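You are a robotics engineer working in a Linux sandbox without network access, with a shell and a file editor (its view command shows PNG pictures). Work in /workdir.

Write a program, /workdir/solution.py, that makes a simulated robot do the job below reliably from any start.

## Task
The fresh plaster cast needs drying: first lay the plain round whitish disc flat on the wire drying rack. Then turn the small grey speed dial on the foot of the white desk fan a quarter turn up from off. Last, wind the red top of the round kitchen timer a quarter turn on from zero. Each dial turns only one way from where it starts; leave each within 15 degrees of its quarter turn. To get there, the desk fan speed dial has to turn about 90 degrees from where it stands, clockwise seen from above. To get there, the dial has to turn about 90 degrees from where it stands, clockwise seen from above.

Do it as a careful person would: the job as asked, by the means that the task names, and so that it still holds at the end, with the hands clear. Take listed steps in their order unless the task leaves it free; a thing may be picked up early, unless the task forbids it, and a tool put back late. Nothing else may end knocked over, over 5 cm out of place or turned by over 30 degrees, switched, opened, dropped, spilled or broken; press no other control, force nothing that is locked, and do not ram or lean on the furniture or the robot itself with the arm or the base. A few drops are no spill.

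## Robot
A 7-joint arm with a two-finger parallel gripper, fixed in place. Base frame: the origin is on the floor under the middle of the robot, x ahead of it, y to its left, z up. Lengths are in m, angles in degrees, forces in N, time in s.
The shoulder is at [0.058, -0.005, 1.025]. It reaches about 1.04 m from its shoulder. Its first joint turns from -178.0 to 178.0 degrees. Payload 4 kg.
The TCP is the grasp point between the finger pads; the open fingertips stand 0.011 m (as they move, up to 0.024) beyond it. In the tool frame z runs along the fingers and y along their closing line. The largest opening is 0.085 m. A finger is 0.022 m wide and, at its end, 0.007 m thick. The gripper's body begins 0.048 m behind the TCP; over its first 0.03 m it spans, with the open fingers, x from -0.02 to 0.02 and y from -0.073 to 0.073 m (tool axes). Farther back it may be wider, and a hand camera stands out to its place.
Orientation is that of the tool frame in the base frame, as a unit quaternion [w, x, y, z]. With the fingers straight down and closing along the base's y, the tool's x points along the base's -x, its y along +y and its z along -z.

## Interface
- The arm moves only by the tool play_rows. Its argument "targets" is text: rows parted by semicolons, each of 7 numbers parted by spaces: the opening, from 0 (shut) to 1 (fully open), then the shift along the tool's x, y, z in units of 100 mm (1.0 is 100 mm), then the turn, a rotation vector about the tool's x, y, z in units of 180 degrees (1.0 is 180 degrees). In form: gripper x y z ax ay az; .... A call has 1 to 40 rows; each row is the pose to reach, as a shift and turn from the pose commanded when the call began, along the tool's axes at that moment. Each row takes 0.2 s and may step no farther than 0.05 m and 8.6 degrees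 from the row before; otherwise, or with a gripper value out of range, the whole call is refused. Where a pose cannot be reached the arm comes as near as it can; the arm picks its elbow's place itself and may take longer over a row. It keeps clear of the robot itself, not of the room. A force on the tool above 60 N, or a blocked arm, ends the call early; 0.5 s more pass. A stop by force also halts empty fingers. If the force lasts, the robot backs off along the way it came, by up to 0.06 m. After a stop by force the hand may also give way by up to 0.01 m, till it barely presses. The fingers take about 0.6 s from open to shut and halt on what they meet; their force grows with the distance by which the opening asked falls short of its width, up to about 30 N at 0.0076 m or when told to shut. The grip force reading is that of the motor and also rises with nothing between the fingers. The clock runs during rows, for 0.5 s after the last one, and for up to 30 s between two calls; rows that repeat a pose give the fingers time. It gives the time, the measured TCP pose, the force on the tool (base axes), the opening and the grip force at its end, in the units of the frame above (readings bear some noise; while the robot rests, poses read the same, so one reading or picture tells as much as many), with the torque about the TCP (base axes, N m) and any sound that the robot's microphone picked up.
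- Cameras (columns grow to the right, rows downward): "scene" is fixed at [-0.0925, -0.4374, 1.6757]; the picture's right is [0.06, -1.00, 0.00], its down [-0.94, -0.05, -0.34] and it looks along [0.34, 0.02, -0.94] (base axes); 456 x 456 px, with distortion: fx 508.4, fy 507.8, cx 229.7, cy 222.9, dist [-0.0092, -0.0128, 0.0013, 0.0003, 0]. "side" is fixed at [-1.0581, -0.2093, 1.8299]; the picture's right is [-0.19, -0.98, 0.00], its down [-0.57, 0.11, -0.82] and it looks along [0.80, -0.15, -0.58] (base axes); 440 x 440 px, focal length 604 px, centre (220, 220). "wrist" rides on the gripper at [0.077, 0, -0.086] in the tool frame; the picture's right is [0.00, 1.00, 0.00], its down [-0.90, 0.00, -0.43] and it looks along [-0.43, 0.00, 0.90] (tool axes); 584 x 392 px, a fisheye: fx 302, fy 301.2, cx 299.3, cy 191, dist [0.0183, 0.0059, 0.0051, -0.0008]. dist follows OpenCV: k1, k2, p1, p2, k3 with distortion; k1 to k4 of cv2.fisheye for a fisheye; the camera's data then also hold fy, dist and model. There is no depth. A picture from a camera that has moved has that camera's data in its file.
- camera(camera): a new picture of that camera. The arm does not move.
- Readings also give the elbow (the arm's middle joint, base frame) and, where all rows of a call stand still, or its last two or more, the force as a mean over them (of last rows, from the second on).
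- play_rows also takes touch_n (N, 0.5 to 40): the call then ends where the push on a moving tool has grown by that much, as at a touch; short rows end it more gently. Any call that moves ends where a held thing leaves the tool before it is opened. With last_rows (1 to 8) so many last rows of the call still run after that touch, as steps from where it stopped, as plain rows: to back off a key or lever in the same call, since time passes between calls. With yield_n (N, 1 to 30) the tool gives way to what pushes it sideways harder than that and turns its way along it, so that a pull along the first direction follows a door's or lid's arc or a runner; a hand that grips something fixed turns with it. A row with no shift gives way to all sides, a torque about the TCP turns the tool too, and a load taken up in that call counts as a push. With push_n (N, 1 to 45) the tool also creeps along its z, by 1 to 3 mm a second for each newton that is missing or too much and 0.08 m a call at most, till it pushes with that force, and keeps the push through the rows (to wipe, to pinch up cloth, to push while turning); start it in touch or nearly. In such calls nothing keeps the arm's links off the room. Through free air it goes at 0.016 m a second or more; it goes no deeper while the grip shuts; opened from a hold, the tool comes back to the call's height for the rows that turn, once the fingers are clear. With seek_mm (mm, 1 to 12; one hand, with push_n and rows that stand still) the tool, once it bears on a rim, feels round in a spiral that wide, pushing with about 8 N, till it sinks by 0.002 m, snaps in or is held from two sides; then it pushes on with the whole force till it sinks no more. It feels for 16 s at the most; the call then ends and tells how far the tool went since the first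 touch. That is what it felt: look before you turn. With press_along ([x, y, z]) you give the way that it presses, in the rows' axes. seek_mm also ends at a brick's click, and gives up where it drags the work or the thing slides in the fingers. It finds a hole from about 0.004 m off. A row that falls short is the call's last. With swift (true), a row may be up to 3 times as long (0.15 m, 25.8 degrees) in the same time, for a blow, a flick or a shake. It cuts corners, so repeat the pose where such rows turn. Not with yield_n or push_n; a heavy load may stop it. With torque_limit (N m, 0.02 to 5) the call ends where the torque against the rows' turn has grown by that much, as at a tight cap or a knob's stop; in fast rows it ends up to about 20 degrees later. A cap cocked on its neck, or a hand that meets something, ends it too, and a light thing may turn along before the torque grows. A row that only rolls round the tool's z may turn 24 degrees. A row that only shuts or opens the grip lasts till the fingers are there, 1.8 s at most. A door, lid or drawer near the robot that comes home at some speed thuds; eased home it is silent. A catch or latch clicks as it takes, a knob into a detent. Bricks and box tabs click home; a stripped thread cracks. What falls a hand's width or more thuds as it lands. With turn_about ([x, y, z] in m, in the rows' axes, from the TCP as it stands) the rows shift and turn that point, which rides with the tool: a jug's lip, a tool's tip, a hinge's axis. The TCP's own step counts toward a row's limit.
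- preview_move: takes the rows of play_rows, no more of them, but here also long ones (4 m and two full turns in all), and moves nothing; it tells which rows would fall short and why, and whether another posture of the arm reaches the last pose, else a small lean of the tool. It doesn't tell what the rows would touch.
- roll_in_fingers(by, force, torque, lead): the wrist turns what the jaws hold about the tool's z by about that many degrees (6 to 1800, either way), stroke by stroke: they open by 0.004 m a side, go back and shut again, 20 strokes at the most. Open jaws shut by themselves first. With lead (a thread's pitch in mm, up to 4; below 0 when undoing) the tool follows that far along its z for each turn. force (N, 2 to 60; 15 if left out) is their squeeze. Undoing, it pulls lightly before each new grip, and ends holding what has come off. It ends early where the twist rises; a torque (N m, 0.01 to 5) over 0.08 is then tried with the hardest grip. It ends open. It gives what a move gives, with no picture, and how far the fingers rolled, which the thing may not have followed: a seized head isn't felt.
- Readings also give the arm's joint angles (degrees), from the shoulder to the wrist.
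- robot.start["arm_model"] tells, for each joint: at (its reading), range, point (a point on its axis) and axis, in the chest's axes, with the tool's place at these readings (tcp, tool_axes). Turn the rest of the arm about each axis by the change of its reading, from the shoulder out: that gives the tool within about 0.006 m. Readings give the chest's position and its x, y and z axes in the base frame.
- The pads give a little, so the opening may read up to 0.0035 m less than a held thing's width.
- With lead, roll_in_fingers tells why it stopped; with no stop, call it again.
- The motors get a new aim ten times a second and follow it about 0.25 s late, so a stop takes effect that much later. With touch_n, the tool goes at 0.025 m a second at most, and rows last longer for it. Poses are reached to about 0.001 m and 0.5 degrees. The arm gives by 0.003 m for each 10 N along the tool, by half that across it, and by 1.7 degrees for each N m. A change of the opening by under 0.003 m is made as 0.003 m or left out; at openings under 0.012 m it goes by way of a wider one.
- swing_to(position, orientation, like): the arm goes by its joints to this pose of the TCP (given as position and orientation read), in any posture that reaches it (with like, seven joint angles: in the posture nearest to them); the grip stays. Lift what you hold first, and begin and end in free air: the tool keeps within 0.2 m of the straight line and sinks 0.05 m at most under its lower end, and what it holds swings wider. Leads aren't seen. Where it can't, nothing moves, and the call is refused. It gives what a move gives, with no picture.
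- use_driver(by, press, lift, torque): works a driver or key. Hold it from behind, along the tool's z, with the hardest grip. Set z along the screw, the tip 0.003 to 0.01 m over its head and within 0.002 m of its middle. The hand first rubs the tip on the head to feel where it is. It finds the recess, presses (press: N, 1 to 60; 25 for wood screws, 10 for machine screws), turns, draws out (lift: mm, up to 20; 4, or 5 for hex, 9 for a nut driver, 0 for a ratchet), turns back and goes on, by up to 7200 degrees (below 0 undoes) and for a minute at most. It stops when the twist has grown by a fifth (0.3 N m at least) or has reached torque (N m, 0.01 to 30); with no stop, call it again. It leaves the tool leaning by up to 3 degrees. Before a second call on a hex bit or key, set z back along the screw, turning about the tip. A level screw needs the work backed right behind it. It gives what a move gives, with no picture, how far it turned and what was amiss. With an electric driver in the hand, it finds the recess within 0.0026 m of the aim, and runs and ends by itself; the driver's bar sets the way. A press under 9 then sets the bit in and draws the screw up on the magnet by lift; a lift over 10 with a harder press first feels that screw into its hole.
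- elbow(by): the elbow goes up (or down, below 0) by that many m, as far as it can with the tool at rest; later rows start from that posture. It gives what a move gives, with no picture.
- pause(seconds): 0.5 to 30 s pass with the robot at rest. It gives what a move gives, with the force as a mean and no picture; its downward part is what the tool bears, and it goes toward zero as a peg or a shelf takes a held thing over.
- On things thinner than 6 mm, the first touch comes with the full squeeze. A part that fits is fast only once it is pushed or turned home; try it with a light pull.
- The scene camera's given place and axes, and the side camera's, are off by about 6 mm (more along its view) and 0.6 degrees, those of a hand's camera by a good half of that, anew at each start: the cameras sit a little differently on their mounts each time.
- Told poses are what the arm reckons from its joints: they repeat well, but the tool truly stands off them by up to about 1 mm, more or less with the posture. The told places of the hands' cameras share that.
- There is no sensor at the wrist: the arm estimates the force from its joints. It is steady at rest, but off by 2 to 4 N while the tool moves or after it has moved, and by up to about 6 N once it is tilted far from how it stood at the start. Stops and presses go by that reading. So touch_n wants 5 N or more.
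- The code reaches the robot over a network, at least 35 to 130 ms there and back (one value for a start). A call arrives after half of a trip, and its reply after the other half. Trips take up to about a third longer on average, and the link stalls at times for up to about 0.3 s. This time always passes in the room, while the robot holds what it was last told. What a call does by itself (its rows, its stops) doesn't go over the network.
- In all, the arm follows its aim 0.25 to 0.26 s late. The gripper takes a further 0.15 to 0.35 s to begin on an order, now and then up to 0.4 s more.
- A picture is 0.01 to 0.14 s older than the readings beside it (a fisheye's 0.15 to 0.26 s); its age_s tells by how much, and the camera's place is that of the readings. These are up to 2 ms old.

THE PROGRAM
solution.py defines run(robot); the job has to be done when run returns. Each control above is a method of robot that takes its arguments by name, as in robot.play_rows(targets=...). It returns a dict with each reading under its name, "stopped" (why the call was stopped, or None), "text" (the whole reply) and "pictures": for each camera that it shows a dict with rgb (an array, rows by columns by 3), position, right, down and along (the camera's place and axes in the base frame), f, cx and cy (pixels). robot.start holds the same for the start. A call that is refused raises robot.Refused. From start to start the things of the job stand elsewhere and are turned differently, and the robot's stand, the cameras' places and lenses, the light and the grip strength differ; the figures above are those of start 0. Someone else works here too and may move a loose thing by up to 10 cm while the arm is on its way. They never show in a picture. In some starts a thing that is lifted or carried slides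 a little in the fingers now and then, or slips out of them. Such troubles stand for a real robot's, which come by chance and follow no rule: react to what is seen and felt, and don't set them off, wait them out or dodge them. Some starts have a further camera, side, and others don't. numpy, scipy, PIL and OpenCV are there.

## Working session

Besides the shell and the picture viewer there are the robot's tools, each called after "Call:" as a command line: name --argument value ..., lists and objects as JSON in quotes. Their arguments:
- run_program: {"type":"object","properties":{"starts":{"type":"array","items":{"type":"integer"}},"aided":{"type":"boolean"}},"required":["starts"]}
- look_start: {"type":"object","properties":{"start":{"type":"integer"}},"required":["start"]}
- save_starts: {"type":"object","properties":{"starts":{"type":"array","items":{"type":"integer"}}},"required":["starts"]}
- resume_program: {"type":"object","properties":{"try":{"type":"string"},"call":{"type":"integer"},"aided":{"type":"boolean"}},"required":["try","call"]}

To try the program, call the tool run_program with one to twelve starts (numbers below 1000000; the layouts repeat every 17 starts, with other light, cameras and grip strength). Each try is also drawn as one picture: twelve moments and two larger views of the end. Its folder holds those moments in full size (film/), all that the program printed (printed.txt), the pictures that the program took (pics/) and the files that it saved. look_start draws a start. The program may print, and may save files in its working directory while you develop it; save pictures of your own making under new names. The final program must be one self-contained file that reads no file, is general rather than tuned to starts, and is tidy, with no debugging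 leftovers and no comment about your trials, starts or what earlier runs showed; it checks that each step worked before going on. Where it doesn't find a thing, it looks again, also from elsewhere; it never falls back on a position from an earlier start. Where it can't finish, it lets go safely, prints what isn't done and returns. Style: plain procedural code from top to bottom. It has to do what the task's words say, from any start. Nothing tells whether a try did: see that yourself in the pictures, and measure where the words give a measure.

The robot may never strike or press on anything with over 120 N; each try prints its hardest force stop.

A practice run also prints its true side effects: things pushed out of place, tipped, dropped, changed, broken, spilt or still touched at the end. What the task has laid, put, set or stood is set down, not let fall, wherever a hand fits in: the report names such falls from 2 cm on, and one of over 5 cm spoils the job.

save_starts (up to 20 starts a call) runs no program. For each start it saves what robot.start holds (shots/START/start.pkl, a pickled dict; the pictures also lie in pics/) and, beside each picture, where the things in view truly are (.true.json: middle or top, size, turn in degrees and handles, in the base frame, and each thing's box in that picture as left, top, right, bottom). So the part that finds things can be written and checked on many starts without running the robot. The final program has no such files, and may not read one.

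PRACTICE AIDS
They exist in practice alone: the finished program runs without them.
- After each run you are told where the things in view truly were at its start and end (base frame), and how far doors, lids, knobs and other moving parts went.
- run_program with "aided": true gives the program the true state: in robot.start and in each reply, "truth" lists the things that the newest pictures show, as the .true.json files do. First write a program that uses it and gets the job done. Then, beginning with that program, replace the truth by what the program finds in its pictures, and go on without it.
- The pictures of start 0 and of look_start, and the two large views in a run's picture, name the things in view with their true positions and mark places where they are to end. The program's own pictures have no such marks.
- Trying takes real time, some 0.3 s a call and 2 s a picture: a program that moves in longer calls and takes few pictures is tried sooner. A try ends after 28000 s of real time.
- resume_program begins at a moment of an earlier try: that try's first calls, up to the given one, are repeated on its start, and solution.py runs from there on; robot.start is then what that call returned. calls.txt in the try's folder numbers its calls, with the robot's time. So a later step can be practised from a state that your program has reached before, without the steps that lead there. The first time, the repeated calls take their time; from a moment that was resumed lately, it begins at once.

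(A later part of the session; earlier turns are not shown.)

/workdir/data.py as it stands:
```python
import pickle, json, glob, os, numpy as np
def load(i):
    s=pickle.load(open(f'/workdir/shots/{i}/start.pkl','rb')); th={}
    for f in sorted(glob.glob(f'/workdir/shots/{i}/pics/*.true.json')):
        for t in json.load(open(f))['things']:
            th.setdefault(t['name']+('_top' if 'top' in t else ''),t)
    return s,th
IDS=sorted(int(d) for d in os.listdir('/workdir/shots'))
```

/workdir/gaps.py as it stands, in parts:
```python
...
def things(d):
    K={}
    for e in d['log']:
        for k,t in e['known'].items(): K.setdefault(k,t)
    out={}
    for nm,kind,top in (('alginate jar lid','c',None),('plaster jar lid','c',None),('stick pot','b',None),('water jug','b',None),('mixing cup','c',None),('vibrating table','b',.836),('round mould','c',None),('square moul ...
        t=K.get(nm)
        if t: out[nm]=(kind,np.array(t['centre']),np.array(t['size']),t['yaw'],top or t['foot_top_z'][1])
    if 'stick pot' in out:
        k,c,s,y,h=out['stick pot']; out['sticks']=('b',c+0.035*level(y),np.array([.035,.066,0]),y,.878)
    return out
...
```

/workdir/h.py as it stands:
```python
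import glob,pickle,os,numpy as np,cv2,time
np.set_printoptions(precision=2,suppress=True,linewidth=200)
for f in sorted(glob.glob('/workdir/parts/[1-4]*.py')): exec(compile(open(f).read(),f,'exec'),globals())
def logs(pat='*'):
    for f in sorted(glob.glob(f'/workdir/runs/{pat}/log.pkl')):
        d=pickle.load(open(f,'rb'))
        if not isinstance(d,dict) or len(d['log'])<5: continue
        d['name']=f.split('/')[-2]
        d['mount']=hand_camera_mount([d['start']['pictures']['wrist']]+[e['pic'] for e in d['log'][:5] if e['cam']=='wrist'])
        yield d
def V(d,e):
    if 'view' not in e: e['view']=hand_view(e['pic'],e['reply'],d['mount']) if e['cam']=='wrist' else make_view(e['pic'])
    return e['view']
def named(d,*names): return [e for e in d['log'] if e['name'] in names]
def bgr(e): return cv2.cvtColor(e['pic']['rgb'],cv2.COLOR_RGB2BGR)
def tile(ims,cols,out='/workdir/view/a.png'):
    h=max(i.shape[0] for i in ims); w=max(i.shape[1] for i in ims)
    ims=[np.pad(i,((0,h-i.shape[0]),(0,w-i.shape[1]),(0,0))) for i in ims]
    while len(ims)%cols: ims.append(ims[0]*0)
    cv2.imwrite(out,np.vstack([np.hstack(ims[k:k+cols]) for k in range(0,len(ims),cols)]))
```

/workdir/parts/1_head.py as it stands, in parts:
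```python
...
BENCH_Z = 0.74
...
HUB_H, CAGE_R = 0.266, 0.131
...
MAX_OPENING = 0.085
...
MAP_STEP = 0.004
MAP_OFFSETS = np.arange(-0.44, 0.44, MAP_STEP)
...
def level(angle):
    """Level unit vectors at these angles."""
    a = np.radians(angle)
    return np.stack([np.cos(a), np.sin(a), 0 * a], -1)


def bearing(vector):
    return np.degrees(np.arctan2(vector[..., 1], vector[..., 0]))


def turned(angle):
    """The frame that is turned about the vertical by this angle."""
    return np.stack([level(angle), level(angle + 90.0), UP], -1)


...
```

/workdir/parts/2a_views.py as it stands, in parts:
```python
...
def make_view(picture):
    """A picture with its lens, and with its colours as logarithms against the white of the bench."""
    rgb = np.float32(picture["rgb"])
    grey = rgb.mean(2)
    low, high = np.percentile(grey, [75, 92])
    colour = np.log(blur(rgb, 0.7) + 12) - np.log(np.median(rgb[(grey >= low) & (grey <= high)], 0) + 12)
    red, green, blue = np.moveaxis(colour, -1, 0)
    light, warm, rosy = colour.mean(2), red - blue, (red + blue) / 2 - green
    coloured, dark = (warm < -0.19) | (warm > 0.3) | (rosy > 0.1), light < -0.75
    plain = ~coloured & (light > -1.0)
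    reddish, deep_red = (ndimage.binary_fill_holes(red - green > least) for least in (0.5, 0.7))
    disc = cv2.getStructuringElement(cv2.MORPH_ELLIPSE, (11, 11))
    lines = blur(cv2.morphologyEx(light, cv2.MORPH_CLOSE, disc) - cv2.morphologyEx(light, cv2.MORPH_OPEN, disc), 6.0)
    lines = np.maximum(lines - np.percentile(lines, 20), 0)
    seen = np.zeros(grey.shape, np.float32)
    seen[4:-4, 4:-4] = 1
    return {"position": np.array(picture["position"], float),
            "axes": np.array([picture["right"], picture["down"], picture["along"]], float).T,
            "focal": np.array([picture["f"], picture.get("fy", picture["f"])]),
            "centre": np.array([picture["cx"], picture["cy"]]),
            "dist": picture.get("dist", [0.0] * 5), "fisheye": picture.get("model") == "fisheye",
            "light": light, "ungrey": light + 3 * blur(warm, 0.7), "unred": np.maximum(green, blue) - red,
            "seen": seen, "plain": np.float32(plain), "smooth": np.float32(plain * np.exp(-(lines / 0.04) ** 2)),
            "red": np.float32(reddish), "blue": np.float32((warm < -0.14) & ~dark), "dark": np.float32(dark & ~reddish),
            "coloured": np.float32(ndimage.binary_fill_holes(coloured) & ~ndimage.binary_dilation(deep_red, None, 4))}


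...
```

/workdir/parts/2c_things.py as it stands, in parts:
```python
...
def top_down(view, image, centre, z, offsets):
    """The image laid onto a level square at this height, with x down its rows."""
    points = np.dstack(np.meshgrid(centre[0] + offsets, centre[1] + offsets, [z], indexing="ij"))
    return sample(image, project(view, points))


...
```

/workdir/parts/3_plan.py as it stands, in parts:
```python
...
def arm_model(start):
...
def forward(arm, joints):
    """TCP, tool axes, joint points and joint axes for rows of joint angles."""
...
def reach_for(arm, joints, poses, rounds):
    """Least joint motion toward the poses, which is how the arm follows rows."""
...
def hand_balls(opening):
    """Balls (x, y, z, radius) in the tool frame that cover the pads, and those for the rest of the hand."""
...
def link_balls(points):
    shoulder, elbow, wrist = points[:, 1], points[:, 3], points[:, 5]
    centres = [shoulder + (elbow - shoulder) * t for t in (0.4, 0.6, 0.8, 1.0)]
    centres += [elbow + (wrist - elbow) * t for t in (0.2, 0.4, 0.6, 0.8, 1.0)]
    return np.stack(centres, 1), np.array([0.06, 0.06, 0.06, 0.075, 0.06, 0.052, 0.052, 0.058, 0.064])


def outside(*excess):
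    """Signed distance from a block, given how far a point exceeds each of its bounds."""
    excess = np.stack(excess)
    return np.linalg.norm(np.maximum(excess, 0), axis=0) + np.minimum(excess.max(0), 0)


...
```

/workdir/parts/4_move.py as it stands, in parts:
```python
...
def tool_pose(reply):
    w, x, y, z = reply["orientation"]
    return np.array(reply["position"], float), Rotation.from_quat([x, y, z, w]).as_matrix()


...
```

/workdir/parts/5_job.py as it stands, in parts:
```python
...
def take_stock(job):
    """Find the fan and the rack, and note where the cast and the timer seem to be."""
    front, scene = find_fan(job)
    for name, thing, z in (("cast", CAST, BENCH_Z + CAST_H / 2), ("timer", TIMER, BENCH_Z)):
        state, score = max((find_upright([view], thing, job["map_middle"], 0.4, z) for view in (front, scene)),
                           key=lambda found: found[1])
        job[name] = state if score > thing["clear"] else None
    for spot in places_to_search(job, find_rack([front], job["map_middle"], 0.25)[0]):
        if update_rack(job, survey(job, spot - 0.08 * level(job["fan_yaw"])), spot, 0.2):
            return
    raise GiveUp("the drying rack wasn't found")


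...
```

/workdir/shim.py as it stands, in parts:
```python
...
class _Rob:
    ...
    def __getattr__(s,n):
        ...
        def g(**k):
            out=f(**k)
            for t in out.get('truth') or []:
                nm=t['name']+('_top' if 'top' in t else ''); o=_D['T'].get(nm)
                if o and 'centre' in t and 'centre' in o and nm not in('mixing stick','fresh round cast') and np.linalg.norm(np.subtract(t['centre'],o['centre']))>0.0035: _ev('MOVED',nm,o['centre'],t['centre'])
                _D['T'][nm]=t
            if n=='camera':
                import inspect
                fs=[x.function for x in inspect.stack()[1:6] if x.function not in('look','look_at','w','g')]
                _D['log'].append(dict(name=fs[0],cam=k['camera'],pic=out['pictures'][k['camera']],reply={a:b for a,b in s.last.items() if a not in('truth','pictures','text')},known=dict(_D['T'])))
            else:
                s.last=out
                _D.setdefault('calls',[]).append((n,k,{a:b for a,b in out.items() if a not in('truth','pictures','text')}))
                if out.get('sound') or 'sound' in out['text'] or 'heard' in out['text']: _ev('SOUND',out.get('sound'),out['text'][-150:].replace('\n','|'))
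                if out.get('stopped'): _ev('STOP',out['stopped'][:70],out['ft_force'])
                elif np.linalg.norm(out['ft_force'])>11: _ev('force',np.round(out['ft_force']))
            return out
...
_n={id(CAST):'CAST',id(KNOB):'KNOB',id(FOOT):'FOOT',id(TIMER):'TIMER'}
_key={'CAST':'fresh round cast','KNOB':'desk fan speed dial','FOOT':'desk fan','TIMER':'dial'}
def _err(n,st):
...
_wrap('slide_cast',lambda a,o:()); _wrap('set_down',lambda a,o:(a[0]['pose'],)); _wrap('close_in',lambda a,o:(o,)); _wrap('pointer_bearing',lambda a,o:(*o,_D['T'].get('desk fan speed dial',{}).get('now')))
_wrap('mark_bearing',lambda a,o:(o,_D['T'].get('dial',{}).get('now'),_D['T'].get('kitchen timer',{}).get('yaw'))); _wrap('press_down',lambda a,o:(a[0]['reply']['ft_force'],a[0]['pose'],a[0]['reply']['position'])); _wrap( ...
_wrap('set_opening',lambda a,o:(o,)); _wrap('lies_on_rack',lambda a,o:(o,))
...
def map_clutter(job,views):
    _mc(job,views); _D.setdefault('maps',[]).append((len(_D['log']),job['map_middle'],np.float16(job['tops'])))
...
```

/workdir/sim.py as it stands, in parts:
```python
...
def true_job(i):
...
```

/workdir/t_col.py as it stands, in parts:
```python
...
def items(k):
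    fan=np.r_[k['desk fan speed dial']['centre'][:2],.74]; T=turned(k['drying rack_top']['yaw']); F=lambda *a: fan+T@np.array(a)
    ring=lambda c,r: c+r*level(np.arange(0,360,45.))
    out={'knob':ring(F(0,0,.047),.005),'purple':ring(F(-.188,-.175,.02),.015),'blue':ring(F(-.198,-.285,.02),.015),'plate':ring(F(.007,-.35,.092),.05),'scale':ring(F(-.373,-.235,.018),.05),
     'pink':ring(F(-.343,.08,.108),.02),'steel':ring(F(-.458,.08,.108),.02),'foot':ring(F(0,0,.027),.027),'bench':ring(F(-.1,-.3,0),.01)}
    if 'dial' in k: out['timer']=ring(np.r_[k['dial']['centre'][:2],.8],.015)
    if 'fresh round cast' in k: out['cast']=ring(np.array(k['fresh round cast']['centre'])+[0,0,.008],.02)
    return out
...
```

View /tmp/m.png

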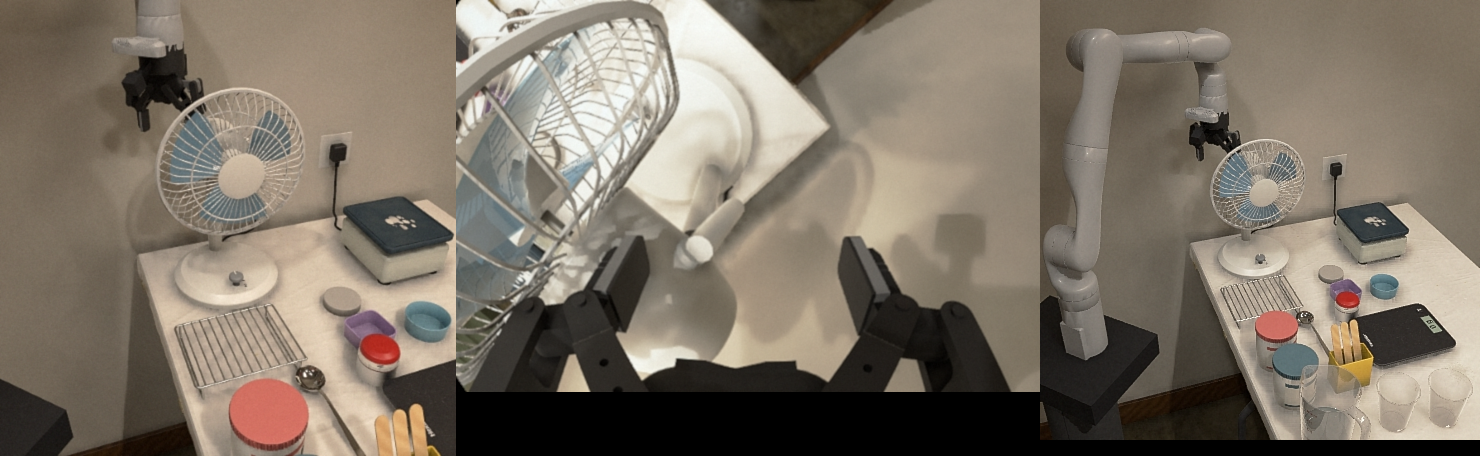

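```bash
cd /workdir && cat > s_m4.py <<'E'
import pickle,sys,numpy as np,cv2
from h import *
d=next(logs(sys.argv[1]))
ims=[]
for n,mid,tops in d['maps'][:4]:
    im=cv2.applyColorMap(np.uint8(np.clip(np.float32(tops)/0.13,0,1)*255),cv2.COLORMAP_JET)
    im=cv2.resize(im,None,fx=1.6,fy=1.6,interpolation=cv2.INTER_NEAREST)
    for nm,t in d['log'][-1]['known'].items():
        if nm in('alginate jar','plaster jar','drying rack','fresh round cast','kitchen timer','desk fan'):
            t=next(e['known'][nm] for e in d['log'] if nm in e['known'])
            c=((np.array(t['centre'][:2])-mid[:2])-MAP_OFFSETS[0])/MAP_STEP*1.6
            cv2.circle(im,(int(c[1]),int(c[0])),int(t['size'][0]/2/MAP_STEP*1.6),(255,255,255),1); cv2.putText(im,nm.split()[-1],(int(c[1])-12,int(c[0])),0,.35,(255,255,255),1)
    cv2.putText(im,str(n),(5,18),0,.6,(255,255,255),2)
    ims.append(im)
tile(ims,4,'/workdir/view/a.png')
ims=[]
for e in d['log'][3:9]:
    v=V(d,e); im=bgr(e).copy()
    for key,c in(('coloured',(0,255,0)),('dark',(255,0,255)),('seen',(255,255,0))):
        cs,_=cv2.findContours(np.uint8(v[key]),cv2.RETR_LIST,cv2.CHAIN_APPROX_NONE); cv2.drawContours(im,cs,-1,c,1)
    ims.append(cv2.resize(im,None,fx=.8,fy=.8,interpolation=cv2.INTER_AREA))
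tile(ims,3,'/workdir/view/b.png')
a,b=cv2.imread('/workdir/view/a.png'),cv2.imread('/workdir/view/b.png'); w=max(a.shape[1],b.shape[1])
cv2.imwrite('/workdir/view/a.png',np.vstack([np.pad(x,((0,0),(0,w-x.shape[1]),(0,0))) for x in(a,b)]))
E
python s_m4.py 022_start204; grep "find_rack" runs/022_start204/ev.txt | head -5
```

```text
  2  10.3 find_rack [ 0.095 -0.436  0.74 ] 0.000 0.456 (5.1s)
  5  25.2 find_rack [ 0.093 -0.435  0.74 ] 0.000 0.498 (9.8s)
  8  42.9 find_rack [ 0.095 -0.437  0.74 ] 0.000 0.445 (6.4s)
 13  83.1 find_rack [ 0.097 -0.437  0.74 ] 1.500 0.319 (4.4s)
 18 110.3 find_rack [ 0.095 -0.437  0.74 ] 0.000 0.370 (2.0s)
```

View /workdir/view/a.png

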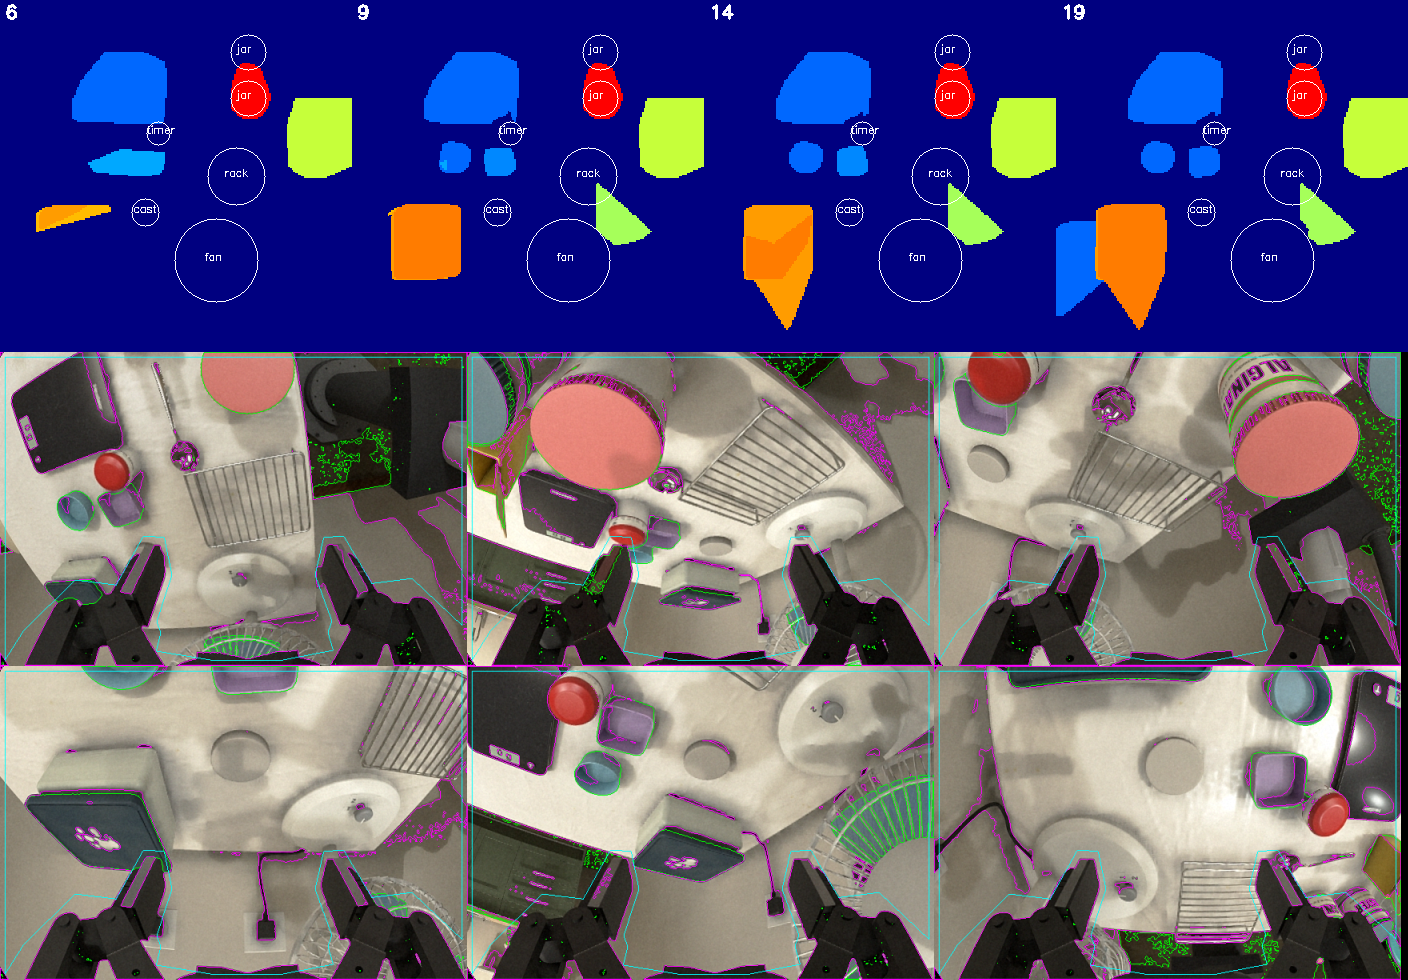

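```bash
cd /workdir && cat > t_first.py <<'E'
from sim import *
res=[]
for i in range(100):
    job=true_job(i); s,th=load(i)
    p,R=tool_pose(s); pose=np.r_[p,bearing(R[:,1])-90,0]
    arm=arm_model(s); base=arm['points'][0]
    goal=base+0.28*level(bearing(p-base)); goal[2]=arm['points'][1,2]+0.145
    balls=np.vstack(hand_balls(MAX_OPENING)); out=[]
    def head(P):
        back,side,up=np.moveaxis((P-job['fan'])@turned(job['fan_yaw']),-1,0)
        return outside(np.abs(back-0.024)-0.01,np.hypot(side,up-HUB_H)-CAGE_R+0.042)-0.042
    for way in ([goal],[np.r_[p[:2],goal[2]],goal]):
        pts=np.vstack([np.linspace(a,b,15) for a,b in zip([p]+way[:-1],way)])
        j=np.radians([s['joint angles']]); miss=0; g=9
        for q in pts:
            j=reach_for(arm,j,np.r_[q,pose[3:]][None],4); tcp,_,P,_=forward(arm,j); miss=max(miss,np.linalg.norm(tcp[0]-q))
            L,lr=link_balls(P); g=min(g,(head(q+balls[:,:3]@R.T)-balls[:,3]).min(),(head(L)-lr).min())
        out+=[g,miss]
    res.append([i,*p,(head(p+balls[:,:3]@R.T)-balls[:,3]).min(),*out])
res=np.array(res); print('z',res[:,3].min(),res[:,3].max(),'r',np.hypot(res[:,1],res[:,2]).max(),'miss',res[:,6].max(),res[:,8].max())
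print(res[np.argsort(res[:,5])][:10]); print(res[np.argsort(res[:,7])][:4])
E
python t_first.py
cat > t_ghost.py <<'E'
import sys,h
from h import *
import multiprocessing as mp
BOX={'vib':(0.007,-0.35,.085,.075,.096),'sq':(-.188,-.175,.035,.035,.03),'rd':(-.198,-.285,.037,.037,.03),'scale':(-.373,-.235,.085,.11,.018),'alg':(-.343,.08,.048,.048,.108),'pl':(-.458,.08,.048,.048,.108),'pot':(-.455,-.05,.04,.045,.13)}
def one(f):
    d=next(logs(f)); K={}
    for e in d['log']:
        for k,t in e['known'].items(): K.setdefault(k,t)
    knob=np.array(K['desk fan speed dial']['centre']); knob[2]=BENCH_Z; yaw=K['desk fan']['yaw']; mid=d['maps'][0][1]
    W=np.dstack(np.meshgrid(MAP_OFFSETS,MAP_OFFSETS,[0],indexing='ij'))+mid; P=(W-knob)@turned(yaw)
    def box(b,m): return (abs(P[...,0]-b[0])<b[2]+m)&(abs(P[...,1]-b[1])<b[3]+m)
    true=np.max([box(b,.02)*b[4] for b in BOX.values()],0)
    job={'map_middle':mid,'tops':0.0,'free':0,'fan':knob,'fan_yaw':yaw,'rack':None,'cast':None,'timer':None,'views':[]}; gs=[]; cov=[]
    for n,_,_ in d['maps'][:6]:
        es=d['log'][n-3:n]; h.map_clutter(job,[V(d,e) for e in es]); tops=job['tops']; k=es[-1]['known']
        job['rack'],job['rack_yaw']=np.r_[K['drying rack']['centre'][:2],BENCH_Z],yaw
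        near=np.any([np.linalg.norm(W[...,:2]-k.get(nm,K[nm])['centre'][:2],axis=-1)<r for nm,r in(('drying rack',.17),('fresh round cast',.13),('dial',.13),('desk fan speed dial',.12))],0)
        gs.append(int((near&(tops>true+.035)).sum()*.16))
        cov.append(''.join(str(min(9,int(10*(tops[box(BOX[q],-.012)]>BOX[q][4]-.012).mean()))) for q in('vib','sq','rd','alg','pl')))
    return d['name'],gs,cov
if __name__=='__main__':
    if len(sys.argv)>1: exec(open(sys.argv[1]).read(),h.__dict__)
    fs=[f.split('/')[-2] for f in sorted(glob.glob('/workdir/runs/0[12]*/log.pkl')) if int(f.split('/')[-2][:3])>=16]
    cv2.setNumThreads(1)
    with mp.Pool(2) as p: R=p.map(one,fs)
    pickle.dump(R,open('/tmp/ghost_%s.pkl'%(sys.argv[1] if len(sys.argv)>1 else 'base'),'wb'))
    print([(n[1:3]+n[9:],g) for n,g,c in R if max(g)>=15])
    print('ghost total',sum(sum(g) for _,g,_ in R),'coverage at map 2',np.mean([[int(x) for x in c[1]] for _,_,c in R],0),'all',np.mean([[int(x) for x in q] for _,_,c in R for q in c[1:]],0))
    print('low at map2',[(n[1:3]+n[9:],c[1]) for n,g,c in R if int(c[1][1])<6 or int(c[1][3])<6])
E
time OMP_NUM_THREADS=1 python t_ghost.py
```

```text
[('1617', [22, 22, 0, 72]), ('1618', [16, 16, 0, 0, 208, 245]), ('1619', [4, 4, 19, 0, 0]), ('1620', [0, 0, 0, 122, 127]), ('1621', [22, 22, 0, 32]), ('1623', [20, 22, 0, 156]), ('1624', [50, 50, 50, 23, 162]), ('1625', [14, 14, 23, 9, 0]), ('1627', [12, 12, 2, 182]), ('1632', [4, 1, 0, 192]), ('1633', [45, 45, 70, 45, 53, 38]), ('1719', [6, 6, 6, 0, 0, 37]), ('1723', [22, 24, 22, 22, 227]), ('18131', [16, 19, 48, 10]), ('18132', [39, 2, 0, 23]), ('18135', [19, 20, 7, 36]), ('18142', [54, 56, 7, 168]), ('18143', [52, 40, 116, 5, 159]), ('18147', [48, 53, 0, 0]), ('18148', [8, 16, 26, 5]), ('18152', [35, 37,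 99, 96]), ('201009', [12, 12, 5, 150]), ('211009', [17, 17, 13, 164]), ('2113', [52, 52, 64, 52, 34, 16]), ('21131', [29, 34, 15, 15]), ('21132', [14, 0, 3, 0, 0, 15]), ('2121', [34, 34, 124, 151]), ('2124', [36, 42, 40, 160]), ('2125', [15, 15, 105, 7]), ('22204', [30, 128, 128, 126, 120, 108]), ('22205', [0, 0, 0, 176]), ('22206', [43, 37, 2, 0]), ('22207', [25, 24, 24, 0, 0]), ('22209', [51, 51, 51, 108, 9]), ('22210', [45, 120, 119, 19, 213, 2]), ('22213', [28, 28, 88, 88]), ('22214', [5, 5, 0, 155]), ('22215', [21, 21, 0, 125]), ('22219', [0, 0, 0, 185]), ('22220', [58, 51, 2, 0])]
ghost total 8162 coverage at map 2 [8.56 9.   7.94 8.81 0.29] all [8.8  8.79 8.4  8.79 0.63]
low at map2 [('22210', '09905')]Traceback (most recent call last):
  File "/workdir/t_first.py", line 4, in <module>
    job=true_job(i); s,th=load(i)
  File "/workdir/sim.py", line 7, in true_job
    while 'desk fan' not in load(i)[1]: i+=17
                            ~~~~^^^
  File "/workdir/data.py", line 3, in load
    s=pickle.load(open(f'/workdir/shots/{i}/start.pkl','rb')); th={}
                  ~~~~^^^^^^^^^^^^^^^^^^^^^^^^^^^^^^^^^^^^^^
FileNotFoundError: [Errno 2] No such file or directory: '/workdir/shots/100/start.pkl'

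real	1m6.518s
user	2m2.849s
sys	0m4.396s
```

```bash
cd /workdir && sed -i "s/    job=true_job(i); s,th=load(i)/    job=true_job(next(j for j in range(i%17,100,17) if 'desk fan' in load(j)[1])); s,th=load(i)/" t_first.py && python t_first.py; cat > s_m5.py <<'E'
import sys,h
from h import *
if os.environ.get('V'): exec(open(os.environ['V']).read(),h.__dict__)
ims=[]
for run in sys.argv[1:]:
    d=next(logs(run)); K={}
    for e in d['log']:
        for k,t in e['known'].items(): K.setdefault(k,t)
    mid=d['maps'][0][1]; job={'map_middle':mid,'tops':0.0,'free':0,'views':[]}
    for m in range(5):
        if m>=len(d['maps']): ims.append(ims[-1]*0); continue
        n=d['maps'][m][0]; h.map_clutter(job,[V(d,e) for e in d['log'][n-3:n]]); tops=job['tops']
        im=cv2.applyColorMap(np.uint8(np.clip(np.float32(tops)/0.13,0,1)*255),cv2.COLORMAP_JET); k=1.3
        im=cv2.resize(im,None,fx=k,fy=k,interpolation=cv2.INTER_NEAREST)
        for nm,t in K.items():
            if nm in('alginate jar','plaster jar','drying rack','fresh round cast','kitchen timer','desk fan','stick pot','kitchen scale','vibrating table'):
                c=((np.array(t['centre'][:2])-mid[:2])-MAP_OFFSETS[0])/MAP_STEP*k
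                cv2.circle(im,(int(c[1]),int(c[0])),int(t['size'][0]/2/MAP_STEP*k),(255,255,255),1); cv2.putText(im,nm.split()[-1],(int(c[1])-12,int(c[0])),0,.33,(255,255,255),1)
        cv2.putText(im,f'{run[9:]} {n}',(5,18),0,.5,(255,255,255),1); ims.append(im)
tile(ims,5)
E
python s_m5.py 022_start210 022_start205 021_start21 018_start143
```

```text
z 1.0355 1.1449 r 0.5436636920008545 miss 1.2726555064636954e-09 3.512092084160834e-09
[[13.     0.33  -0.32   1.09   0.005  0.005  0.     0.005  0.   ]
 [58.     0.172 -0.426  1.042  0.008  0.008  0.     0.008  0.   ]
 [ 8.     0.209 -0.313  1.049  0.009  0.009  0.     0.009  0.   ]
 [62.     0.333 -0.316  1.046  0.011  0.011  0.     0.011  0.   ]
 [24.     0.318 -0.332  1.1    0.012  0.012  0.     0.012  0.   ]
 [ 5.     0.336 -0.314  1.042  0.013  0.013  0.     0.013  0.   ]
 [88.     0.431 -0.16   1.04   0.014  0.014  0.     0.014  0.   ]
 [56.     0.213 -0.31   1.069  0.016  0.016  0.     0.016  0.   ]
 [14.     0.521  0.155  1.087  0.016  0.016  0.     0.016  0.   ]
 [16.     0.237 -0.346  1.143  0.025  0.025  0.     0.025  0.   ]]
[[13.     0.33  -0.32   1.09   0.005  0.005  0.     0.005  0.   ]
 [58.     0.172 -0.426  1.042  0.008  0.008  0.     0.008  0.   ]
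 [ 8.     0.209 -0.313  1.049  0.009  0.009  0.     0.009  0.   ]
 [62.     0.333 -0.316  1.046  0.011  0.011  0.     0.011  0.   ]]
```

View /workdir/view/a.png

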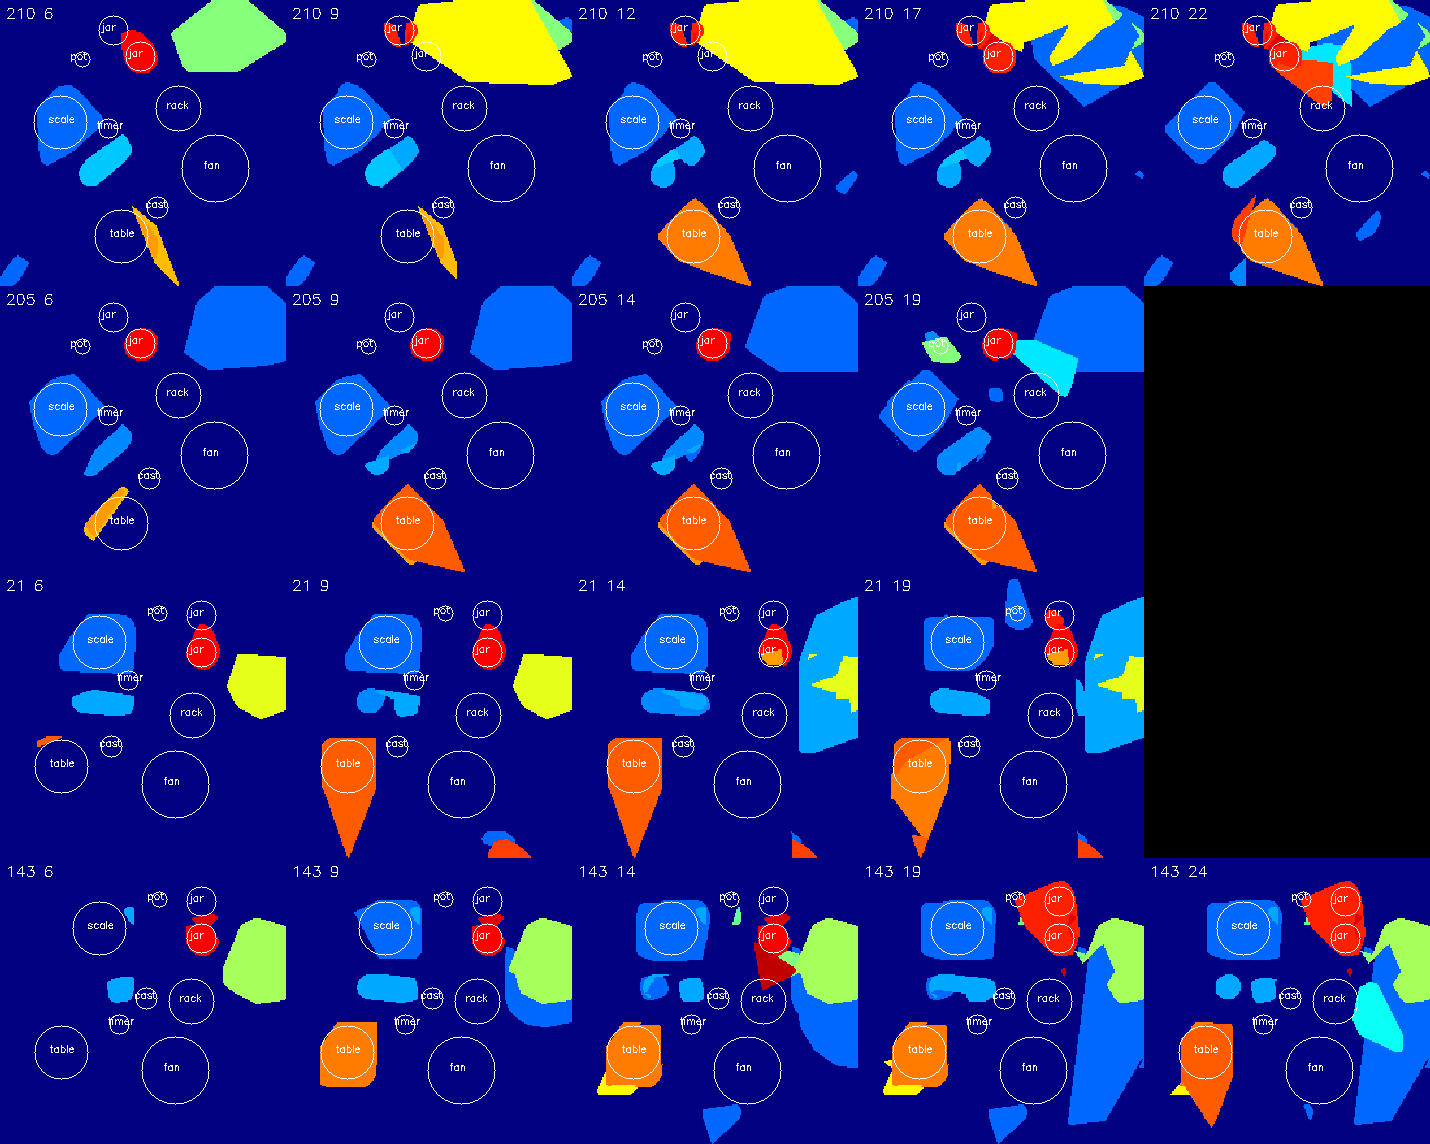

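```bash
cd /workdir && cat > v1.py <<'E'
SHARE=float(os.environ.get('SHARE',0.65)); KEEP=float(os.environ.get('KEEP',0.0)); MINC=int(os.environ.get('MINC',20))
def map_clutter(job, views):
    level_only, heights = np.pad(np.ones((1, 3, 3)), ((1, 1), (0, 0), (0, 0))), np.arange(0.0, 0.125, MAP_STEP)
    images = [np.dstack([view["seen"], view["coloured"], view["dark"]]) for view in views]
    layers = np.array([[top_down(view, image, job["map_middle"], BENCH_Z + height, MAP_OFFSETS) > 0.5
                        for view, image in zip(views, images)] for height in heights])
    seen, *kinds = counts = np.moveaxis((layers & layers[..., :1]).sum(1), -1, 0)
    job["counts"] = job.get("counts", 0) + counts
    job.setdefault("faces", np.zeros(counts.shape, bool))
    tops = np.zeros(seen.shape[1:])
    for kind, votes in enumerate(kinds * (seen >= 2), 1):
        solid = (votes == seen) & (votes > 0)
        labels, _ = ndimage.label(votes, level_only)
        sizes = np.bincount(labels.ravel(), solid.ravel())
        agreement = (sizes / (np.bincount(labels.ravel()) + 20))[labels] * solid
        wins = np.bincount(labels.ravel(), ((agreement == agreement.max(0)) & (agreement > 0.45)).ravel())
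        job["faces"][kind] |= solid & (wins > 0.5 * sizes)[labels]
        upheld = job["faces"][kind] & (job["counts"][kind] > SHARE * job["counts"][0])
        labels, count = ndimage.label(upheld, level_only)
        for number in np.flatnonzero(np.bincount(labels[upheld]) >= MINC):
            cells = np.argwhere(labels == number)
            shape = cv2.fillConvexPoly(np.zeros(tops.shape), cv2.convexHull(np.int32(cells[:, :0:-1])), 1.0)
            tops = np.maximum(tops, shape * max(heights[cells[0, 0]] + 0.01, 0.03))
    job["tops"] = tops
E
for s in 0.6 0.75 0.85; do echo SHARE $s; SHARE=$s OMP_NUM_THREADS=1 python t_ghost.py v1.py | sed 's/, /,/g' | cut -c1-1100; done
```

```text
SHARE 0.6
[('1617',[22,22,22,47]),('1618',[15,15,15,15,86,100]),('1619',[4,4,19,19,17]),('1620',[0,0,0,87,66]),('1623',[18,18,18,53]),('1624',[34,34,34,41,75]),('1627',[4,4,4,88]),('1632',[1,1,1,63]),('1633',[45,45,45,45,48,55]),('1723',[22,22,22,22,111]),('18131',[0,0,29,10]),('18132',[39,0,0,0]),('18135',[15,17,17,15]),('18142',[49,49,48,115]),('18143',[52,52,100,78,158]),('18147',[27,27,27,27]),('18148',[6,6,27,11]),('18152',[32,34,90,90]),('201009',[2,2,2,51]),('211009',[3,3,5,44]),('2113',[46,46,46,46,46,46]),('2121',[12,12,81,78]),('2124',[13,13,39,35]),('2125',[5,5,71,78]),('22204',[15,15,15,26,61,31]),('22205',[0,0,0,85]),('22206',[16,14,14,14]),('22207',[24,24,24,17,17]),('22209',[30,30,30,99,101]),('22210',[26,49,49,72,93,76]),('22213',[9,9,47,47]),('22214',[4,4,4,82]),('22215',[12,12,12,57]),('22219',[0,0,0,78]),('22220',[58,60,60,58])]
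ghost total 5461 coverage at map 2 [8.56 9.   7.9  9.   0.29] all [8.82 9.   8.37 9.   0.63]
low at map2 []
SHARE 0.75
[('1617',[22,22,22,22]),('1618',[15,15,14,14,28,64]),('1619',[4,4,19,13,11]),('1620',[0,0,0,59,55]),('1623',[18,18,18,24]),('1624',[34,34,34,25,31]),('1627',[4,4,4,15]),('1632',[1,1,1,48]),('1633',[45,44,44,44,45,39]),('1723',[22,22,22,22,75]),('18131',[0,0,21,4]),('18132',[39,0,0,0]),('18135',[15,17,17,15]),('18142',[49,49,46,50]),('18143',[52,51,74,56,62]),('18147',[27,27,27,27]),('18148',[6,6,25,6]),('18152',[32,33,53,51]),('201009',[2,2,2,19]),('2113',[46,46,46,46,45,45]),('2121',[12,12,64,67]),('2124',[13,13,34,13]),('2125',[5,5,69,58]),('22204',[15,15,15,15,15,15]),('22205',[0,0,0,47]),('22206',[16,14,14,14]),('22207',[24,24,24,6,6]),('22209',[30,30,30,93,81]),('22210',[26,49,49,42,68,46]),('22213',[9,9,26,26]),('22214',[4,4,4,22]),('22219',[0,0,0,23]),('22220',[58,50,48,51])]
ghost total 4095 coverage at map 2 [8.56 9.   7.9  9.   0.27] all [8.82 9.   8.37 9.   0.61]
low at map2 []
SHARE 0.85
[('1617',[22,22,21,21]),('1618',[15,15,6,6,26,32]),('1619',[4,4,15,12,7]),('1620',[0,0,0,25,49]),('1623',[18,18,7,20]),('1624',[34,28,28,19,19]),('1627',[4,4,4,15]),('1632',[1,1,1,28]),('1633',[45,44,44,44,36,35]),('1723',[22,22,22,22,58]),('18131',[0,0,18,2]),('18132',[39,0,0,0]),('18135',[15,17,17,15]),('18142',[49,49,30,50]),('18143',[52,51,72,42,42]),('18147',[27,27,12,25]),('18152',[32,33,49,47]),('201009',[2,2,2,18]),('2113',[46,46,46,46,18,18]),('2121',[12,12,25,38]),('2125',[5,5,62,54]),('22204',[15,15,15,15,15,15]),('22205',[0,0,0,31]),('22206',[16,14,14,14]),('22207',[24,24,24,0,0]),('22209',[30,30,30,90,81]),('22210',[26,26,26,42,53,29]),('22213',[9,9,16,16]),('22219',[0,0,0,21]),('22220',[58,46,47,48])]
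ghost total 3462 coverage at map 2 [8.56 8.98 7.9  9.   0.27] all [8.81 8.99 8.37 8.99 0.61]
low at map2 []
```

```bash
cd /workdir && SHARE=0.8 V=v1.py python s_m5.py 022_start210 022_start204 022_start209 018_start143
```

```text
(no output)
```

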